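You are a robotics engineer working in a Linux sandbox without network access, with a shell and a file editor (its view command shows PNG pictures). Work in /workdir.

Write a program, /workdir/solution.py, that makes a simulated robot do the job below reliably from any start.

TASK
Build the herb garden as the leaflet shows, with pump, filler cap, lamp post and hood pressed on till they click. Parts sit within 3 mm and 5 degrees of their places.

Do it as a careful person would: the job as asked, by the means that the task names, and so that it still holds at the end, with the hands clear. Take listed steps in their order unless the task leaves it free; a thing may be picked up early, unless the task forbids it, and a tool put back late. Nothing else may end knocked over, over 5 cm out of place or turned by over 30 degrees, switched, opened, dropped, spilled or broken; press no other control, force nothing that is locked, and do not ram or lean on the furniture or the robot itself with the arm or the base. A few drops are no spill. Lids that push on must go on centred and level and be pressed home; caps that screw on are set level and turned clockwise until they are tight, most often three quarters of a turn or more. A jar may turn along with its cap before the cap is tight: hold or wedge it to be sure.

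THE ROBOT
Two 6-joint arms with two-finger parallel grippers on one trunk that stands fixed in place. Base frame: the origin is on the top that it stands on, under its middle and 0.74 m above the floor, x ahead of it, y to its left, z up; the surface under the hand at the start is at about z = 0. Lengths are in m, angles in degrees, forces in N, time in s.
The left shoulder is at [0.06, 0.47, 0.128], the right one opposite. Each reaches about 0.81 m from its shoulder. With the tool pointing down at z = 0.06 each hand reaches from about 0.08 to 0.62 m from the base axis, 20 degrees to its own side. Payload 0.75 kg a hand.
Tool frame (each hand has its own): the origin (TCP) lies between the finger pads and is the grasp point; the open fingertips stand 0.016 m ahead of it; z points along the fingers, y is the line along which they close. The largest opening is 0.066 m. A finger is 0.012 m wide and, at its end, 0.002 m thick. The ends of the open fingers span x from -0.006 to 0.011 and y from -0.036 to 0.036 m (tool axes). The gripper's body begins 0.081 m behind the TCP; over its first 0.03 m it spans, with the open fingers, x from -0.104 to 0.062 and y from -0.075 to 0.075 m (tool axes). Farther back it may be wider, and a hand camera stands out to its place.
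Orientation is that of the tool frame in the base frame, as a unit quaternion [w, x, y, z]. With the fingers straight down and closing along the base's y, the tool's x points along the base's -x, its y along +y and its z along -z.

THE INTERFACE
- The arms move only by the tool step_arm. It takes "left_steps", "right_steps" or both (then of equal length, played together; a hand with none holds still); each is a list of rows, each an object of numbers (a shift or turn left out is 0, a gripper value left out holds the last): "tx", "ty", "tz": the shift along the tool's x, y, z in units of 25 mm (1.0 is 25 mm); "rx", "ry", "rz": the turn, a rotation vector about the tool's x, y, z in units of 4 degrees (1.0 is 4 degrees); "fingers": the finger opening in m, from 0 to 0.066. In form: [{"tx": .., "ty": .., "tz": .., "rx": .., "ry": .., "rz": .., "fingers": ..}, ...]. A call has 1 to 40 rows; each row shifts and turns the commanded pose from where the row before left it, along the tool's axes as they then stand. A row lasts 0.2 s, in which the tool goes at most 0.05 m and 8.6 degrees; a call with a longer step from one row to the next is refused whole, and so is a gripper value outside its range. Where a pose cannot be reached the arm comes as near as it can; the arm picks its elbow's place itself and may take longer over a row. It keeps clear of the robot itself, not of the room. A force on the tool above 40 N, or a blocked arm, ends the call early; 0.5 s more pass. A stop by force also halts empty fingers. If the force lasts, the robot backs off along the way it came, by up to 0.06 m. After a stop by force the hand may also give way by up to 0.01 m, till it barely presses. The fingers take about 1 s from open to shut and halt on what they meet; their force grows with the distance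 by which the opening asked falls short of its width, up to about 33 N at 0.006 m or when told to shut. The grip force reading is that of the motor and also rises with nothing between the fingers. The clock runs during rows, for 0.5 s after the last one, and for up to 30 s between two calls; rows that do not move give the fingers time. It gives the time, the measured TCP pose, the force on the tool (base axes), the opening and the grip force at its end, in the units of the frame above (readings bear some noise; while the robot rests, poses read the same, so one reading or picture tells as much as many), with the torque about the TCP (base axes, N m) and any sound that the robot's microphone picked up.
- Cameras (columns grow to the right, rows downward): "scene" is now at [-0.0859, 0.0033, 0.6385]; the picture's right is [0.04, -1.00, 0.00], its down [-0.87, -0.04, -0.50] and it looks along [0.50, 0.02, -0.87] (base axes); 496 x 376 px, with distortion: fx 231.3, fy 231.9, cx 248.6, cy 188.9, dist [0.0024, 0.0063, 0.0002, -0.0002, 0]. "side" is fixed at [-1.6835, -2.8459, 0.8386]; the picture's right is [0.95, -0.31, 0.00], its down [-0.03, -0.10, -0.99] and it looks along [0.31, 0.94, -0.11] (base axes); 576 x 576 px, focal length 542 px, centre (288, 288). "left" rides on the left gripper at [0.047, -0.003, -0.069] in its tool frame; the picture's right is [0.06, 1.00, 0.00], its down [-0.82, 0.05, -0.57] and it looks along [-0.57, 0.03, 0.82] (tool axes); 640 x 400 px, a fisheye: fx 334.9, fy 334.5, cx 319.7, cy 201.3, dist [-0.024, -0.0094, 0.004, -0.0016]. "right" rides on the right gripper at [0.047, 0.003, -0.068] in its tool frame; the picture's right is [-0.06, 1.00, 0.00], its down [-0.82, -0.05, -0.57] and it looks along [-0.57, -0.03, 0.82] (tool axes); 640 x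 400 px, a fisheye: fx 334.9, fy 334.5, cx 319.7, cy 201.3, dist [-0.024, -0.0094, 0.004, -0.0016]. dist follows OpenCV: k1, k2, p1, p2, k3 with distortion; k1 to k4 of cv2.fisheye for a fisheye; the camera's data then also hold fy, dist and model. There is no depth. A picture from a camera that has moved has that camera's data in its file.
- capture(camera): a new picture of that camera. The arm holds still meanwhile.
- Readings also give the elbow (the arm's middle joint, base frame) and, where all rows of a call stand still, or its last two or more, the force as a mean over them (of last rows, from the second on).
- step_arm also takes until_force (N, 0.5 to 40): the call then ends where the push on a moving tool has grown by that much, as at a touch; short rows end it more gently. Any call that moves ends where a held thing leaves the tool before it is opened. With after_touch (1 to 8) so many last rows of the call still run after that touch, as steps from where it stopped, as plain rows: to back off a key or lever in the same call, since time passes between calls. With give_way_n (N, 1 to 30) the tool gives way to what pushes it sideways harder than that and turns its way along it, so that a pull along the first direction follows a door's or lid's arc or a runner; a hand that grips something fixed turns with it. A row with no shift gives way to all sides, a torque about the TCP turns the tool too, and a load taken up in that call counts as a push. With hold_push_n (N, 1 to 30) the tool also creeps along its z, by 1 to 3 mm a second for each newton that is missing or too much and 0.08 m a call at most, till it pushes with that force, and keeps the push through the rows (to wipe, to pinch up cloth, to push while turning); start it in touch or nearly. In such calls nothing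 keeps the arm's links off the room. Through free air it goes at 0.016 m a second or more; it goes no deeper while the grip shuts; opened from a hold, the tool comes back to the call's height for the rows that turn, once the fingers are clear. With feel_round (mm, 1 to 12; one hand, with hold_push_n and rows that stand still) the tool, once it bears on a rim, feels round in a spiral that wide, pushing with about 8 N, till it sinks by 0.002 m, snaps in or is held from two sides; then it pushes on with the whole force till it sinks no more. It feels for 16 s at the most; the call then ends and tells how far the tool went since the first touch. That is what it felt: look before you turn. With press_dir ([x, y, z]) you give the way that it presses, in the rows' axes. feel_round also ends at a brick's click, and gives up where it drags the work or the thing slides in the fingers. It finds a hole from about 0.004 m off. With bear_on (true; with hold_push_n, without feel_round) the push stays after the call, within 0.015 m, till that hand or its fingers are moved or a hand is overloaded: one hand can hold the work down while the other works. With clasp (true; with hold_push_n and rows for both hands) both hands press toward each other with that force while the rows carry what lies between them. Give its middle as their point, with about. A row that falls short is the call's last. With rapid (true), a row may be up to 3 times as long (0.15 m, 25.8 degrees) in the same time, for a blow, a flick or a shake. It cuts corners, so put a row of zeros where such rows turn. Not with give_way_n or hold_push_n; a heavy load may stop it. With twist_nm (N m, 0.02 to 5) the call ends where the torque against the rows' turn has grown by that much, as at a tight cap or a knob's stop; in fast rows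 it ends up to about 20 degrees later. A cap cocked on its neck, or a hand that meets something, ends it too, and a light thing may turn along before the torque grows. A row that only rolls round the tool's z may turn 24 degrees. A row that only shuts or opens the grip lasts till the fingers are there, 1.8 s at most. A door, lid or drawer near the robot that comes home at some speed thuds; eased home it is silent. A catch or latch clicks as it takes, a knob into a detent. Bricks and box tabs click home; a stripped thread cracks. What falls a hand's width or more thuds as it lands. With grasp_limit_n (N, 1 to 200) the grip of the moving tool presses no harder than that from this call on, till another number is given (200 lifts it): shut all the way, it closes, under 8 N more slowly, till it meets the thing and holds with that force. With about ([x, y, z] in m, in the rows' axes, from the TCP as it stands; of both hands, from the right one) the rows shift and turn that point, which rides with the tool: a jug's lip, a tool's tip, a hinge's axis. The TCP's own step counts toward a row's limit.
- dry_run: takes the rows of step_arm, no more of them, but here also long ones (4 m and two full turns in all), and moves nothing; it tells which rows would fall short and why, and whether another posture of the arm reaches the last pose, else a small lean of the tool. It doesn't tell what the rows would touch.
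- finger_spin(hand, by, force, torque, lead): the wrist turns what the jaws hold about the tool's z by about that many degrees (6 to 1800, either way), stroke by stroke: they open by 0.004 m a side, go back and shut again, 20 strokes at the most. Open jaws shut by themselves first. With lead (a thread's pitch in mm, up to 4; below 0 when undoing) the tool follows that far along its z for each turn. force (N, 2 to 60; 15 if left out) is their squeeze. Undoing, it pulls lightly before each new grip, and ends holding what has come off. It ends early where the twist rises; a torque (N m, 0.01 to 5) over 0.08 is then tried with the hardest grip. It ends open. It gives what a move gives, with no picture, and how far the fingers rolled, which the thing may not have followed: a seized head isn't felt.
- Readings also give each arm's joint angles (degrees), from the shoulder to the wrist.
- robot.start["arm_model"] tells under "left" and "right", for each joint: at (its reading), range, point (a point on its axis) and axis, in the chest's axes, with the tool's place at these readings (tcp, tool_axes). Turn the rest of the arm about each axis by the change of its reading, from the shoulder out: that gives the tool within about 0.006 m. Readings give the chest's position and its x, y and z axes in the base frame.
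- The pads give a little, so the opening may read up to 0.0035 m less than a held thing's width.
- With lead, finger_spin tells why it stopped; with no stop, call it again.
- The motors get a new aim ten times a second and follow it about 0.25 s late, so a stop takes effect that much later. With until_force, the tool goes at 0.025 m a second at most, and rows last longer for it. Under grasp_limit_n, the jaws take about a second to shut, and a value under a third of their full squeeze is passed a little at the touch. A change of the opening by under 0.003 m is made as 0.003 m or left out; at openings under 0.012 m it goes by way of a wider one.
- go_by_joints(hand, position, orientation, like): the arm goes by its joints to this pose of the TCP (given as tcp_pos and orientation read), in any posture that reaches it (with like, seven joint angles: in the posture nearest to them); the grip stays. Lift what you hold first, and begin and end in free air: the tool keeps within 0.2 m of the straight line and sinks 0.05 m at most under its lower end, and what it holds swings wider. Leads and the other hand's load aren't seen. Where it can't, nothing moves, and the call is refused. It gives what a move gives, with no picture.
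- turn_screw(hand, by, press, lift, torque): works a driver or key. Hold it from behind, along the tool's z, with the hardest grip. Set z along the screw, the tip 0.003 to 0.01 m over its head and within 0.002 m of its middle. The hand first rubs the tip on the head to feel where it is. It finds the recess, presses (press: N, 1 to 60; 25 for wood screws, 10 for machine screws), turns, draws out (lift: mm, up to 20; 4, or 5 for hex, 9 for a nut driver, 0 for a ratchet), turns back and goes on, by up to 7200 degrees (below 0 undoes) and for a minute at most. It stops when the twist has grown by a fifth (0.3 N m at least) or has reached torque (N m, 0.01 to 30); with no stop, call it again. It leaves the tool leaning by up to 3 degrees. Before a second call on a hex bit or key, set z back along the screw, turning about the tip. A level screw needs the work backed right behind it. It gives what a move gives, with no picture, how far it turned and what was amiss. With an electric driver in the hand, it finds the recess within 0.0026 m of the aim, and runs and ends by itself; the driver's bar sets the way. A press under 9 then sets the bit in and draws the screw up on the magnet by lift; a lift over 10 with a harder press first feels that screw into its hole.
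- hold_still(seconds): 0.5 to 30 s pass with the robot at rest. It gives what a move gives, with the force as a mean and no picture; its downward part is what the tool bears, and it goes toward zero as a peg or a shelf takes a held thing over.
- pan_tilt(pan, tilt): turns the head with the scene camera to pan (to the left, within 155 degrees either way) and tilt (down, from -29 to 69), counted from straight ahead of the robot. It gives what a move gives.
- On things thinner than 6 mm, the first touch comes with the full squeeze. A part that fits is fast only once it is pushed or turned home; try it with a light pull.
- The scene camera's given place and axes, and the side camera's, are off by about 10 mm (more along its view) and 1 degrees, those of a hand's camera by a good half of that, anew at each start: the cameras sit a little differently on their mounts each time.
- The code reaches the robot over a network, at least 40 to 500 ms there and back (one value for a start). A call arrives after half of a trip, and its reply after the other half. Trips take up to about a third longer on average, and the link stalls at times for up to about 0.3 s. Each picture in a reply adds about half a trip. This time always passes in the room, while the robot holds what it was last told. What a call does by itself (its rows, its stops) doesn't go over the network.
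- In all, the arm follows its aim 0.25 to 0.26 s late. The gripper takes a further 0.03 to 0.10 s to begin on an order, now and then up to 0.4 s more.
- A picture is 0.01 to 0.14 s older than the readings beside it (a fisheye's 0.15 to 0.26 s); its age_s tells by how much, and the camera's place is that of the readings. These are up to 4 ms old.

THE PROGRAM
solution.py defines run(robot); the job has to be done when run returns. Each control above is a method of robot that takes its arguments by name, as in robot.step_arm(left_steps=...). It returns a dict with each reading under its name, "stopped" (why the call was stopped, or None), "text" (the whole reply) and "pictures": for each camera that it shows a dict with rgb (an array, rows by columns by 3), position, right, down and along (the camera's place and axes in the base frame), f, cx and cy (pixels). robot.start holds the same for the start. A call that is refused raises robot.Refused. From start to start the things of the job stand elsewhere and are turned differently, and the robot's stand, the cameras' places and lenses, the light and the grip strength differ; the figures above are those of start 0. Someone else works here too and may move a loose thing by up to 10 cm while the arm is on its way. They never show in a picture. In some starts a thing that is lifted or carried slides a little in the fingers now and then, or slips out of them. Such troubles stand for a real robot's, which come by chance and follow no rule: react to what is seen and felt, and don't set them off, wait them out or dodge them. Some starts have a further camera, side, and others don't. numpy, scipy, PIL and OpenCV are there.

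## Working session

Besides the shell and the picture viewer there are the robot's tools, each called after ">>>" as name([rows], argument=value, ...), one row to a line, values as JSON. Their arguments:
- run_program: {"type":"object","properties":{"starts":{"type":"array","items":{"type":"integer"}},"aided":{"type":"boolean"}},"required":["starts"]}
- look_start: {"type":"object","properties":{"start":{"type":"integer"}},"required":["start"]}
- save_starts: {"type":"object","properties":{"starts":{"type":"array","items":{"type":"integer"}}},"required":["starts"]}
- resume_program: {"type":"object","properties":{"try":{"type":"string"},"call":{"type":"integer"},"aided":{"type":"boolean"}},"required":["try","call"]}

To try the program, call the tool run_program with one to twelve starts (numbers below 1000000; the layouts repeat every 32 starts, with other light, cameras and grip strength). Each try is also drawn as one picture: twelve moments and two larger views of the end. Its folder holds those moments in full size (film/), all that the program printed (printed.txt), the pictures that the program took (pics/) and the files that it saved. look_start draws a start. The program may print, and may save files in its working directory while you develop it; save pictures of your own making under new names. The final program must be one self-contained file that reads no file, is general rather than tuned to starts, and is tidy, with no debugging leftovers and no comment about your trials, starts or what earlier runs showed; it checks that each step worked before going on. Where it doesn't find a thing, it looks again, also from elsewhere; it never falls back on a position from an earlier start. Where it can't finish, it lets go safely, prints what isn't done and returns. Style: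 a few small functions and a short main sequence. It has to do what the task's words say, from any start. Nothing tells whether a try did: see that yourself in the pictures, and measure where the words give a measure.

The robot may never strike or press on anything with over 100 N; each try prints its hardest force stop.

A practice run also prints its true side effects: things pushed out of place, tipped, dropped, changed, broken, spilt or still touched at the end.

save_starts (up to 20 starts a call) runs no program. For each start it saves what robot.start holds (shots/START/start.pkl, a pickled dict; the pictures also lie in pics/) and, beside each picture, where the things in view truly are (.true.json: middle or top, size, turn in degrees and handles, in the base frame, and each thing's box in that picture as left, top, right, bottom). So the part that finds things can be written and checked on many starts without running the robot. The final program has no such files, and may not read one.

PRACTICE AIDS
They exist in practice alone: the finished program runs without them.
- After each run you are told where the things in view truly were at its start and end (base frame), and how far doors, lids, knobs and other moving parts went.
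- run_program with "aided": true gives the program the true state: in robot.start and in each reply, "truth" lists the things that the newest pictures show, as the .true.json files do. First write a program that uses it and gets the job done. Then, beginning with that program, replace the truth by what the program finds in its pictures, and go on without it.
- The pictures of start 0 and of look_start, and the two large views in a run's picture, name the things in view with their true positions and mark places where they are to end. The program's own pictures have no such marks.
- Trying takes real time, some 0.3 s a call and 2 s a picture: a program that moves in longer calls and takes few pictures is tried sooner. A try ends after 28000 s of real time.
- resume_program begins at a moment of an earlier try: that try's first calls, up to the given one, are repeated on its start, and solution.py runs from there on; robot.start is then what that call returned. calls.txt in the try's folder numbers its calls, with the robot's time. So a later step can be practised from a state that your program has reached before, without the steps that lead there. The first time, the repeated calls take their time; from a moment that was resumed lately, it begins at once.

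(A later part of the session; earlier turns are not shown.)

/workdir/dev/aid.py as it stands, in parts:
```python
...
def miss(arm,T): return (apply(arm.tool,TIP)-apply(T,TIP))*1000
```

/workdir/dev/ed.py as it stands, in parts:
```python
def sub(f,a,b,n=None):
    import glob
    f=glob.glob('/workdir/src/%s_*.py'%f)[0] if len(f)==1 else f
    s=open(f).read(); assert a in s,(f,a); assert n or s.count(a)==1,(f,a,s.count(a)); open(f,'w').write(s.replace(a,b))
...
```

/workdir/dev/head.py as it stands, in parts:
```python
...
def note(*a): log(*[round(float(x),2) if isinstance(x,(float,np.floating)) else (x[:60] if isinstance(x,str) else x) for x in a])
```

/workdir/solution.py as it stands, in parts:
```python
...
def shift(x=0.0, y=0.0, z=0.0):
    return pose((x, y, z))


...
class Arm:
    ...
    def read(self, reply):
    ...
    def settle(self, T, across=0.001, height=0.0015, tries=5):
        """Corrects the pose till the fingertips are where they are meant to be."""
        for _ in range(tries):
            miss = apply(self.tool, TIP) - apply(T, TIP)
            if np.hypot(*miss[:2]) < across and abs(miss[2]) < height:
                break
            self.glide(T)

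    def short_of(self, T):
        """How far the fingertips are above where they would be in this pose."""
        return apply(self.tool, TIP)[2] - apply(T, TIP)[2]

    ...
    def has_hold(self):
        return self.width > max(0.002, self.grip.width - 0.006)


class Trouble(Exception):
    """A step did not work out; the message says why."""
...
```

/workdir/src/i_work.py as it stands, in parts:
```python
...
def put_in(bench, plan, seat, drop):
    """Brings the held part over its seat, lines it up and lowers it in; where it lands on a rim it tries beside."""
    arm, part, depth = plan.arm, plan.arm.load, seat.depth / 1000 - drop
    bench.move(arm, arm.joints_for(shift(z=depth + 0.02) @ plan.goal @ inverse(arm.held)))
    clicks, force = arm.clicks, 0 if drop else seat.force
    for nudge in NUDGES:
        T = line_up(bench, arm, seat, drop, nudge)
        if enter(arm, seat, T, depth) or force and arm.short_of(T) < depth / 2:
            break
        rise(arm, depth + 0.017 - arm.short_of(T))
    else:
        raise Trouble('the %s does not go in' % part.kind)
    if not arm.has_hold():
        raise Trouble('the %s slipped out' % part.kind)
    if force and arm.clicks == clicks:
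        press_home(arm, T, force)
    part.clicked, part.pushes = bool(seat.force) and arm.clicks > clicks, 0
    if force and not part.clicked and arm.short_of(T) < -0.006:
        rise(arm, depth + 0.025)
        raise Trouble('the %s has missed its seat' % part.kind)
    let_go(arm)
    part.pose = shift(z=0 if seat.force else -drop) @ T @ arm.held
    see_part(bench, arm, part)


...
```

```bash
cd /workdir; cat src/c_view.py; sed -n 1,110p src/f_plan.py
```

```text
# ---------------------------------------------------------------- pictures

def sample(image, uv, mode=cv2.INTER_LINEAR):
    flat = np.asarray(uv, np.float32).reshape(-1, 2)
    padded = np.vstack([flat, np.zeros((1024 - len(flat) % 1024, 2), np.float32)]).reshape(-1, 1024, 2)
    values = cv2.remap(image, padded, None, mode, borderMode=cv2.BORDER_CONSTANT)
    return values.reshape((-1,) + image.shape[2:])[:len(flat)].reshape(np.shape(uv)[:-1] + image.shape[2:])


class View:
    """A picture with its camera's lens and pose; clear marks the pixels that show the room."""

    def __init__(self, picture):
        self.focal = np.array([picture['f'], picture.get('fy', picture['f'])])
        self.centre = np.array([picture['cx'], picture['cy']])
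        self.fisheye = picture.get('model') == 'fisheye'
        self.bend = np.asarray(picture.get('dist', np.zeros(5)), float)
        self.pose = frame(picture['position'], picture['along'], np.array(picture['down'], float))
        self.image = cv2.GaussianBlur(picture['rgb'].astype(np.float32), (0, 0), 0.8)
        self.clear = np.zeros(self.image.shape[:2], np.uint8)
        self.clear[3:-3, 3:-3] = 1
        if self.fisheye:
            row, column = np.indices(self.clear.shape)
            self.clear[np.hypot(column - self.centre[0], row - self.centre[1]) > 325] = 0

    @property
    def eye(self):
        return self.pose[:3, 3]

    def project(self, points):
        local = apply(inverse(self.pose), points)
        r, k = np.hypot(local[..., 0], local[..., 1]) + 1e-12, self.bend
        if self.fisheye:
            a = np.minimum(np.arctan2(r, local[..., 2]), 1.4)
            b = a * a
            a = a * (1 + b * (k[0] + b * (k[1] + b * (k[2] + b * k[3]))))
        else:
            a = np.minimum(r / np.maximum(local[..., 2], 1e-6), 2.2)
            a = a * (1 + a * a * (k[0] + a * a * k[1]))
        return self.centre + self.focal * local[..., :2] * (a / r)[..., None]

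    def shows(self, uv):
        return sample(self.clear, uv, cv2.INTER_NEAREST) > 0

    def cover(self, outline, grow):
        """Marks what lies within this closed line of points as hidden."""
        points = np.vstack([np.linspace(a, b, 8) for a, b in zip(outline, np.roll(outline, -1, 0))])
        uv = [self.project(points).round().astype(np.int32)]
        cv2.fillPoly(self.clear, uv, 0)
        cv2.polylines(self.clear, uv, True, 0, 2 * grow)

    def edge_maps(self, blur):
        """For eight directions, how near each pixel is to an edge that runs that way."""
        gx, gy = cv2.Sobel(self.image, -1, 1, 0, scale=0.125), cv2.Sobel(self.image, -1, 0, 1, scale=0.125)
        xx, yy, xy = (gx * gx).sum(2), (gy * gy).sum(2), (gx * gy).sum(2)
        size = np.sqrt(xx + yy)
        crisp = np.clip((size - cv2.blur(size, (9, 9)) - 0.7) / 3, 0, 1) * self.clear
        way = 0.5 * np.arctan2(2 * xy, xx - yy) + np.pi / 2
        disc = cv2.getStructuringElement(cv2.MORPH_ELLIPSE, (blur | 1, blur | 1))
        maps = [(255 * crisp * (np.abs(np.cos(way - k * np.pi / 8)) > 0.95)).astype(np.uint8) for k in range(8)]
        return np.array([cv2.blur(cv2.dilate(cv2.blur(m, (2, 2)), disc), (blur | 1, blur | 1)) for m in maps])


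# ---------------------------------------------------------------- shapes

def rectangle(x0, x1, y0, y1, z):
    return np.array([[x0, y0, z], [x1, y0, z], [x1, y1, z], [x0, y1, z]]) / 1000


def circle(radius, z, x=0.0, y=0.0):
    a = np.arange(24) * np.pi / 12
    return np.c_[x + radius * np.cos(a), y + radius * np.sin(a), np.full(24, z)] / 1000


class Shape:
    """Convex solids and the edges that they show, built from sizes in millimetres.

    The outline of a dark shape has to be so much darker inside; in a gloom under that brightness any edge will do."""

    def __init__(self, spacing, dark=0, gloom=60):
        self.spacing, self.dark, self.gloom = spacing / 1000, dark, gloom
        self.edges = np.zeros((0, 4, 3))
        self.sharp = np.zeros(0, bool)
        self.solids = []
        self.skin = np.zeros((0, 3))

    def edge(self, a, b, face, other_face, sharp=True):
        count = max(1, round(np.linalg.norm(b - a) / self.spacing))
        points = np.linspace(a, b, 2 * count + 1)[1::2]
        rest = np.broadcast_to([unit(b - a), face, other_face], (count, 3, 3))
        self.edges = np.concatenate([self.edges, np.concatenate([points[:, None], rest], 1)])
        self.sharp = np.r_[self.sharp, np.full(count, sharp)]

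    def mark(self, ring, face=Z):
        for a, b in zip(ring, np.roll(ring, -1, 0)):
            self.edge(a, b, face, face)
        return self

    def bore(self, ring):
        """The mouth of a hole, of which only the near side shows well."""
        for a, b in zip(ring, np.roll(ring, -1, 0)):
            self.edge(a, b, Z, unit(np.cross(Z, b - a)), sharp=False)
        return self

    def loft(self, low, high, drawn='low side high', solid=True):
        following = np.roll(np.arange(len(low)), -1)
        faces = unit(np.cross(low[following] - low, high - low))
        for i, j in enumerate(following):
            if 'low' in drawn:
                self.edge(low[i], low[j], faces[i], -Z)
            if 'high' in drawn:
                self.edge(high[i], high[j], faces[i], Z)
            if 'side' in drawn:
                self.edge(low[j], high[j], faces[i], faces[j], sharp=len(low) == 4)
        if solid:
            normals = np.vstack([faces, -Z, Z])
            self.solids.append((normals, (normals * np.vstack([low, low[0], high[0]])).sum(1)))
            for ring in np.linspace(low, high, 2 + int((high - low)[0, 2] / (4 * self.spacing))):
                self.skin = np.vstack([self.skin, self.dots(ring)])
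        return self

    def dots(self, ring):
        if len(ring) > 8:
            return ring[::2]
        return np.vstack([np.linspace(a, b, 1 + int(np.linalg.norm(b - a) / (4 * self.spacing)), endpoint=False)
                          for a, b in zip(ring, np.roll(ring, -1, 0))])

    def box(self, x0, x1, y0, y1, z0, z1, **how):
        return self.loft(rectangle(x0, x1, y0, y1, z0), rectangle(x0, x1, y0, y1, z1), **how)

    def cone(self, r0, r1, z0, z1, x=0.0, y=0.0, **how):
        return self.loft(circle(r0, z0, x, y), circle(r1, z1, x, y), **how)

    def distance(self, points):
        """How far the points are outside the shape at least; below zero inside it."""
        return np.min([(points @ normals.T - offsets).max(-1) for normals, offsets in self.solids], 0)

    def hides(self, eye, points, margin=-0.0004):
        hidden = np.zeros(len(points), bool)
        for normals, offsets in self.solids:
            rate = (points - eye) @ normals.T
            t = (offsets + margin - normals @ eye) / np.where(np.abs(rate) < 1e-12, 1e-12, rate)
            enter, leave = np.where(rate < 0, t, 0).max(1), np.where(rate >= 0, t, 1).min(1)
            hidden |= np.minimum(leave, 1) > np.maximum(enter, 0)
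        return hidden

    def seen_from(self, eye):
        """The edge points in sight, their directions, and the outward directions of those on the outline."""
        front = np.einsum('nk,njk->nj', eye - self.edges[:, 0], self.edges[:, 2:]) > 0
        outline = front[:, 0] != front[:, 1]
        chosen = np.flatnonzero(outline | (self.sharp & front.any(1)))
        chosen = chosen[~self.hides(eye, self.edges[chosen, 0])]
        edges = self.edges[chosen]
        return edges[:, 0], edges[:, 1], (edges[:, 2] + edges[:, 3]) * outline[chosen, None]


# ---------------------------------------------------------------- fitting shapes to pictures

Fit = namedtuple('Fit', 'pose information share count')


def in_sight(view, points, others):
    """Which of these points the view shows, with other things in the way."""
    seen = view.shows(view.project(points))
    if seen.any():
        middle = points[seen].mean(0) - view.eye
        width = np.linalg.norm(points[seen] - view.eye - middle, axis=1).max()
        for other in others:
            offset = other.middle - view.eye
            along = np.clip(offset @ middle / (middle @ middle), 0, 1)
            if np.linalg.norm(offset - along * middle) < other.radius + width:
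                back = inverse(other.pose)
                seen &= ~other.shape.hides(apply(back, view.eye), apply(back, points))
    return seen


def edges_in_sight(shape, T, view, others=()):
    edges = shape.seen_from(apply(inverse(T), view.eye))
    seen = in_sight(view, apply(T, edges[0]), others)
    return [values[seen] for values in edges]


def match_edges(view, shape, T, edges, reach):
    """Per edge point: its pixels per step of the pose, the pixels to the picture's edge, and that edge's strength."""
    points, tangents, outward = edges
    across = unit(np.cross(points - apply(inverse(T), view.eye), tangents))
    uv, ahead, aside = view.project(apply(T, [points, points + 1e-4 * tangents, points + 1e-4 * across]))
    along = unit(ahead - uv)
    normal = np.c_[along[:, 1], -along[:, 0]]
    scale = ((aside - uv) * normal).sum(1) / 1e-4
    offsets = np.arange(-reach - 2.0, reach + 3)
    line = uv[:, None] + offsets[:, None] * normal[:, None]
    before, middle, after = sample(view.image, [line + k * along[:, None] for k in (-1.5, 0, 1.5)])
    profile = (before + middle + after) / 3
    slope = (profile[:, 2:] - profile[:, :-2]) / 2
    size = np.linalg.norm(slope, axis=2)
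    if shape.dark:
        way = np.sign((outward * across).sum(1) * scale)[:, None]
        gloomy = profile[:, 1:-1].mean(2) < shape.gloom
        size = np.where(way == 0, size, np.maximum(way * slope.mean(2) - shape.dark, size * gloomy))
    a, b, c = size[:, :-2], size[:, 1:-1], size[:, 2:]
    slant = np.linalg.norm(after - before, axis=2)[:, 2:-2] / 3
    strength = np.maximum(b - slant, 0) * (b >= a) * (b > c) * view.shows(line[:, 2:-2])
    place = offsets[2:-2] + np.clip(0.5 * (a - c) / np.minimum(a - 2 * b + c, -1e-6), -0.5, 0.5)
    best = np.arange(len(points)), np.argmax(np.minimum(strength, 10) * np.exp(-(1.3 * place / reach) ** 2), 1)
    return scale[:, None] * np.c_[across, np.cross(points, across)], place[best], strength[best]


def doubt(shifts, turns):
    """The covariance of a pose, from its standard errors in millimetres and degrees."""
    return np.diag(np.r_[np.ones(3) * shifts * 0.001, np.ones(3) * np.radians(turns)] ** 2)


def carried(covariance, T):
    """The covariance of a pose, given that of another pose T that is fixed in its frame."""
    R = T[:3, :3]
    lever = np.block([[R, np.cross(np.eye(3), T[:3, 3]) @ R], [np.zeros((3, 3)), R]])
    return lever @ covariance @ lever.T


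def fit(shape, guess, views, covariance, reaches=(8, 5, 3, 2), others=()):
    """The pose near the guess that lays the shape's edges on those of the pictures."""
    T, prior = guess, inverse(covariance)
    for reach in reaches:
        shown = [(view, edges_in_sight(shape, T, view, others)) for view in views]
        matches = [match_edges(view, shape, T, edges, reach) for view, edges in shown if len(edges[0])]
        if not matches:
            return Fit(guess, np.zeros((6, 6)), 0.0, 0)
        J, miss, strength = (np.concatenate(values) for values in zip(*matches))
        step, pull = np.zeros(6), prior @ step_of(inverse(guess) @ T)
        for _ in range(3):
            weight = 0.7 * (strength > 1.5) * np.minimum(strength / 8, 1) / (1 + ((miss - J @ step) * 4 / reach) ** 2)
            information = J.T @ (J * weight[:, None])
            step = np.linalg.solve(information + prior, J.T @ (weight * miss) - pull)
        T = T @ motion(step)
    near = np.abs(miss - J @ step) < np.clip(0.0005 * np.linalg.norm(J[:, :3], axis=1), 1.2, 2)
    return Fit(T, information, float(np.mean(near & (strength > 1.5))), len(miss))


def edge_support(view, maps, edges, poses):
    """For many poses at once: how well these edge points lie on edges of the picture, and the share in view."""
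    few = slice(None, None, 1 + len(edges[0]) // 120)
    ends = np.array([edges[0][few], edges[0][few] + 0.002 * edges[1][few]], np.float32)
    support, shown = [], []
    for some in np.array_split(np.asarray(poses, np.float32), 1 + len(poses) // 500):
        uv, ahead = view.project(ends[:, None] @ some[:, :3, :3].transpose(0, 2, 1) + some[:, None, :3, 3])
        way = np.round(np.arctan2(*(ahead - uv).T[::-1]).T * 8 / np.pi).astype(int) % 8
        seen = view.shows(uv)
        column, row = (uv.round().astype(int) * seen[..., None]).transpose(2, 0, 1)
        support.append((maps[way, row, column] * seen).mean(1) / 255)
        shown.append(seen.mean(1))
    return np.concatenate(support), np.concatenate(shown)


def scatter(T, covariance, count):
    """Poses spread round T."""
    steps = np.random.default_rng(0).normal(size=(count, 6)) @ np.linalg.cholesky(covariance).T
    poses = np.tile(np.eye(4), (count, 1, 1))
    poses[:, :3, :3], poses[:, :3, 3] = Rotation.from_rotvec(steps[:, 3:]).as_matrix(), steps[:, :3]
    return T @ poses


def fit_from_afar(shape, guess, view, covariance, count=4000):
    """Like fit, for a guess that is too far off for the nearest edges to be the right ones."""
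    poses = scatter(guess, covariance, count)
    support, shown = edge_support(view, view.edge_maps(15), shape.seen_from(apply(inverse(guess), view.eye)), poses)
    starts = poses[np.argsort(-support / (shown + 0.3))[:10]]
    fits = [fit(shape, T, [view], covariance, (24, 16, 12, 8, 5, 3)) for T in starts]
    best = max(fits, key=lambda found: found.share * found.count ** 0.3)
    return fit(shape, best.pose, [view], covariance)


# ---------------------------------------------------------------- keeping clear

DOWN = pose(axes=np.diag([-1.0, 1.0, -1.0]))
AMPLE = 0.03


@lru_cache(None)
def hand_shape(width):
    """The gripper in its tool frame, opened by so many millimetres."""
    shape = Shape(2)
    sections = [(-29, 29, 7.3, 42, -81), (-29, 29, 7.3, 42, -58), (-18.4, 21, 4.7, 22, -30), (-1.5, 8.5, 0, 2, 16.6)]
    for side in (1, -1):
        rings = [rectangle(x0, x1, *sorted([side * (width / 2 + y0), side * (width / 2 + y1)]), z)
                 for x0, x1, y0, y1, z in sections]
        for low, high, spacing in zip(rings, rings[1:], (0.008, 0.005, 0.002)):
            shape.spacing = spacing
            shape.loft(low, high, drawn='')
    shape.spacing = 0.006
    shape.box(-36, 36, -75, 75, -115, -81, drawn='').box(-40, 35, -35, 35, -190, -115, drawn='')
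    shape.box(29, 62, -18, 18, -95, -62, drawn='')
    return shape.loft(rectangle(-113, -40, -22, 22, -140), rectangle(-104, -95, -22, 22, -94), drawn='')


def gap(shape, T, things, least=AMPLE):
    """The distance of a shape at this pose from the nearest of the things, if that is under least."""
    points, back = apply(T, shape.skin), inverse(T)
    for thing in things:
        near = points[np.linalg.norm(points - thing.middle, axis=1) < thing.radius + AMPLE]
        if len(near):
            distance = thing.shape.distance(apply(inverse(thing.pose), near)).min()
            if distance < 0.02 and thing.radius < 0.3:
                distance = min(distance, shape.distance(apply(back @ thing.pose, thing.shape.skin)).min())
            least = min(least, distance)
    return least


def links_gap(arm, q, things, hand):
    """The distance of the arm's links from the tall things, and of its hand from its own upper arm and foot."""
    true = q + arm.errors[:6]
    R, T = spin(2, true[0]) @ spin(1, true[1]), forward(true)
    corner, elbow, wrist = R[:, 2] * UPPER_ARM[2], R @ UPPER_ARM, T[:3, 3] - HAND * T[:3, 2]
    points = np.vstack([corner + 0.055 * R[:, 1], corner - 0.055 * R[:, 1], corner, np.linspace(elbow, wrist, 7)])
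    points, radii = apply(pose(arm.shoulder) @ motion(arm.errors[6:12]), points), [0.02] * 2 + [0.042] * 8
    links = min((thing.shape.distance(apply(inverse(thing.pose), points)) - radii).min() for thing in things
                if thing.middle[2] > 0.09)
    x, y, z = apply(forward(q), hand.skin).T
    foot = np.maximum(np.hypot(x, y) - 0.114, z + 0.045).min()
    skin = apply(T, hand.skin) @ R
    skin[:, 2] -= np.clip(skin[:, 2], 0, UPPER_ARM[2])
    return min(links, foot, np.linalg.norm(skin, axis=1).min() - 0.04)


def room_at(arm, q, things, width, loaded=True):
    T, hand = arm.tool_at(q), hand_shape(round(1000 * width))
    least = gap(hand, T, things, links_gap(arm, q, things, hand))
    if loaded and arm.load:
        least = gap(arm.load.shape, T @ arm.held, things, least)
    return min(least, AMPLE)


def strain(q):
    """Grows as the joints near their limits, where no correction would be left."""
    if q is None:
        return np.inf
    margin = np.minimum(q - LOWEST, HIGHEST - q) / [1, 1, 2, 1, 1, 1]
    return np.inf if margin.min() < 3 else float((20 / margin ** 2).sum() + 0.3 * (q[3] / 100) ** 2)


def span(a, b):
    """About how far the hand and its load travel between two sets of joint angles."""
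    return np.linalg.norm(np.radians(a - b) * [0.5, 0.45, 0.35, 0.2, 0.2, 0.12])


def exits(arm, q):
    """Joint angles that lie straight up from these, or back along the fingers."""
    T, heights = arm.tool_at(q), (0.04, 0.09, 0.15, 0.22)
    poses = [shift(z=height) @ T for height in heights] + [T @ shift(z=-back) for back in (0.05, 0.1)]
    folded = [np.maximum(q - height * np.array([0, 70, 60, 0, 0, 0]), LOWEST) for height in heights[1:]]
    return [q for q in map(arm.joints_for, poses) if q is not None] + folded


def link_up(trees, clear, tries):
    """A clear way from one tree of ways to the other; failing a direct one, the trees grow at random."""
    pairs = [a + b[::-1] for a in trees[0] for b in trees[1]], [len(a) for a in trees[0] for _ in trees[1]]
    for way, k in sorted(zip(*pairs), key=lambda pair: sum(map(span, pair[0], pair[0][1:]))):
        if clear(way[k - 1], way[k]):
            return way
    random = np.random.default_rng(0)
    for k in range(tries):
        tree, other = trees[k % 2], trees[1 - k % 2]
        branch = tree[random.integers(len(tree))]
        q = np.clip(branch[-1] + random.normal(size=6) * [15, 15, 15, 25, 20, 35], LOWEST, HIGHEST)
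        if clear(branch[-1], q):
            tree.append(branch + [q])
            for way in sorted(other, key=lambda way: span(way[-1], q))[:3]:
                if clear(q, way[-1]):
                    return (tree[-1] + way[::-1])[::-1 if k % 2 else 1]
    return None


def route(arm, goal, things):
    """A way by the joints to the goal that keeps the arm and its load clear of the things, and by how much."""
    ends = [(q, room_at(arm, q, things, arm.width) - 0.002) for q in (arm.q, goal)]

    def clear(a, b):
        for q in np.random.default_rng(0).permutation(np.linspace(a, b, 2 + int(span(a, b) / (wanted + 0.006)))):
            needed = min(wanted, *(room + 0.2 * max(0, span(q, end) - 0.05) for end, room in ends))
            if room_at(arm, q, things, arm.width) < needed:
```

```bash
cd /workdir; sed -i "s/^R={}/R={}; HALF={'pot':25.5,'plug':29,'dome':20}/" dev/z11.py; python dev/z11.py '025_*' '027_*' '024_*'
```

```text
pot 111
   pre world mean [ 0.   -0.45 -0.8 ] sd [0.79 0.92 0.96] | tool mean [-0.34 -0.09  0.96] sd [0.82 0.62 1.06] | level [-0.43 -0.08] [1.04 0.63]
   post world mean [ 0.08 -0.72 -1.34] sd [0.72 0.99 0.72] | tool mean [-0.75 -0.24  1.47] sd [0.68 0.64 0.83] | level [-0.9  -0.23] [0.87 0.64]
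   fin sd 0.8794749449993363 coef on post err [-0.42 -0.1 ] true tilt 1.3783783783783783
   correction mean [-0.42 -0.15  0.51] sd [0.68 0.28 0.84] post err on correction x [ 0.28 -0.64] z [0.2  1.37]
plug 139
   pre world mean [-0.01 -0.08 -0.79] sd [0.82 1.15 1.07] | tool mean [-0.06 -0.08  0.97] sd [0.95 0.78 1.13] | level [ 0.01 -0.08] [1.17 0.79]
   post world mean [ 0.1  -0.18 -0.74] sd [0.84 1.2  0.89] | tool mean [-0.14 -0.01  0.85] sd [0.96 0.83 1.08] | level [-0.07 -0.01] [1.22 0.83]
   fin sd 1.0701846918040414 coef on post err [-0.53  0.03] true tilt 1.0
   correction mean [-0.08  0.06 -0.13] sd [0.87 0.37 1.17] post err on correction x [ 0.51 -0.1 ] z [0.46 0.91]
dome 136
   pre world mean [-0.18  0.37  0.17] sd [0.63 0.8  0.71] | tool mean [-0.29  0.17 -0.06] sd [0.76 0.6  0.83] | level [-0.24  0.17] [0.87 0.6 ]
   post world mean [-0.11  0.54 -0.34] sd [0.65 0.76 0.91] | tool mean [-0.53  0.11  0.45] sd [0.68 0.59 0.97] | level [-0.47  0.11] [0.85 0.59]
   fin sd 0.9225817074494904 coef on post err [-0.58 -0.03] true tilt 0.3897058823529412
   correction mean [-0.24 -0.06  0.51] sd [0.37 0.13 1.  ] post err on correction x [ 0.1  -0.51] z [0.63 0.13]
-118 [ 0.12 -0.24 -1.8 ] [ 0.94 -1.71 -1.6 ] [0.54 0.01 1.74] [-1.07 -0.01  2.29] [ -1.   2. -12.] 1 0.2549641194423605
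-56 [-0.49  0.9  -1.85] [-0.21 -0.66 -2.61] [ 1.38 -0.25  1.58] [ 0.01 -0.38  2.68] [ -1.   2. -12.] 1 0.1141182868830149
56 [-0.77  1.4   0.04] [-0.88 -0.49 -1.87] [ 1.41 -0.76 -0.04] [-0.48 -0.89  1.86] [  1.   0. -12.] 0 1.0390126091016
118 [-0.86  0.13 -1.27] [-0.85  0.28 -0.65] [ 0.33 -0.79  1.28] [ 0.48 -0.74  0.65] [  3.   2. -12.] 1 0.3004102981359272
```

```bash
cd /workdir; cat dev/ed.py; cp -r src tmp/src_028; python - <<'EOF'
p='/workdir/src/i_work.py'; s=open(p).read()
old="""        raise Trouble('the %s does not go in' % part.kind)
    if not arm.has_hold():
"""
new="""        raise Trouble('the %s does not go in' % part.kind)
    if not seat.force:
        arm.settle(T, 0.0004, 0.003)
        note('lower', 0.0, miss(arm, T), arm.force, arm.stopped, 'settled')
    if not arm.has_hold():
"""
assert s.count(old)==1; open(p,'w').write(s.replace(old,new))
EOF
dev/mk; python -c "import ast;ast.parse(open('/workdir/solution.py').read())"; grep -n "s.cap=" dev/head.py
```

```text
def sub(f,a,b,n=None):
    import glob
    f=glob.glob('/workdir/src/%s_*.py'%f)[0] if len(f)==1 else f
    s=open(f).read(); assert a in s,(f,a); assert n or s.count(a)==1,(f,a,s.count(a)); open(f,'w').write(s.replace(a,b))
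def between(f,a,b,new):
    import glob
    f=glob.glob('/workdir/src/%s_*.py'%f)[0] if len(f)==1 else f
    s=open(f).read(); i=s.index(a); j=s.index(b,i) if b else len(s); open(f,'w').write(s[:i]+new+s[j:])
2033 solution.py
8:        s._r=robot; s.start=robot.start; s.Refused=robot.Refused; s.n=0; s.cap=950; s.last=robot.start; s.truth=robot.start.get('truth')
```

```bash
cd /workdir; python - <<'EOF'
exec(open('dev/ed.py').read())
sub('i',"arm.settle(T, 0.0004, 0.003)","arm.settle(shift(z=arm.short_of(T)) @ T, 0.0004, 0.003)")
EOF
dev/mk; python -c "import ast;ast.parse(open('/workdir/solution.py').read())"; diff -r src tmp/src_028
```

```text
2033 solution.py
diff -r src/i_work.py tmp/src_028/i_work.py
218,220d217
<     if not seat.force:
<         arm.settle(shift(z=arm.short_of(T)) @ T, 0.0004, 0.003)
<         note('lower', 0.0, miss(arm, T), arm.force, arm.stopped, 'settled')
```

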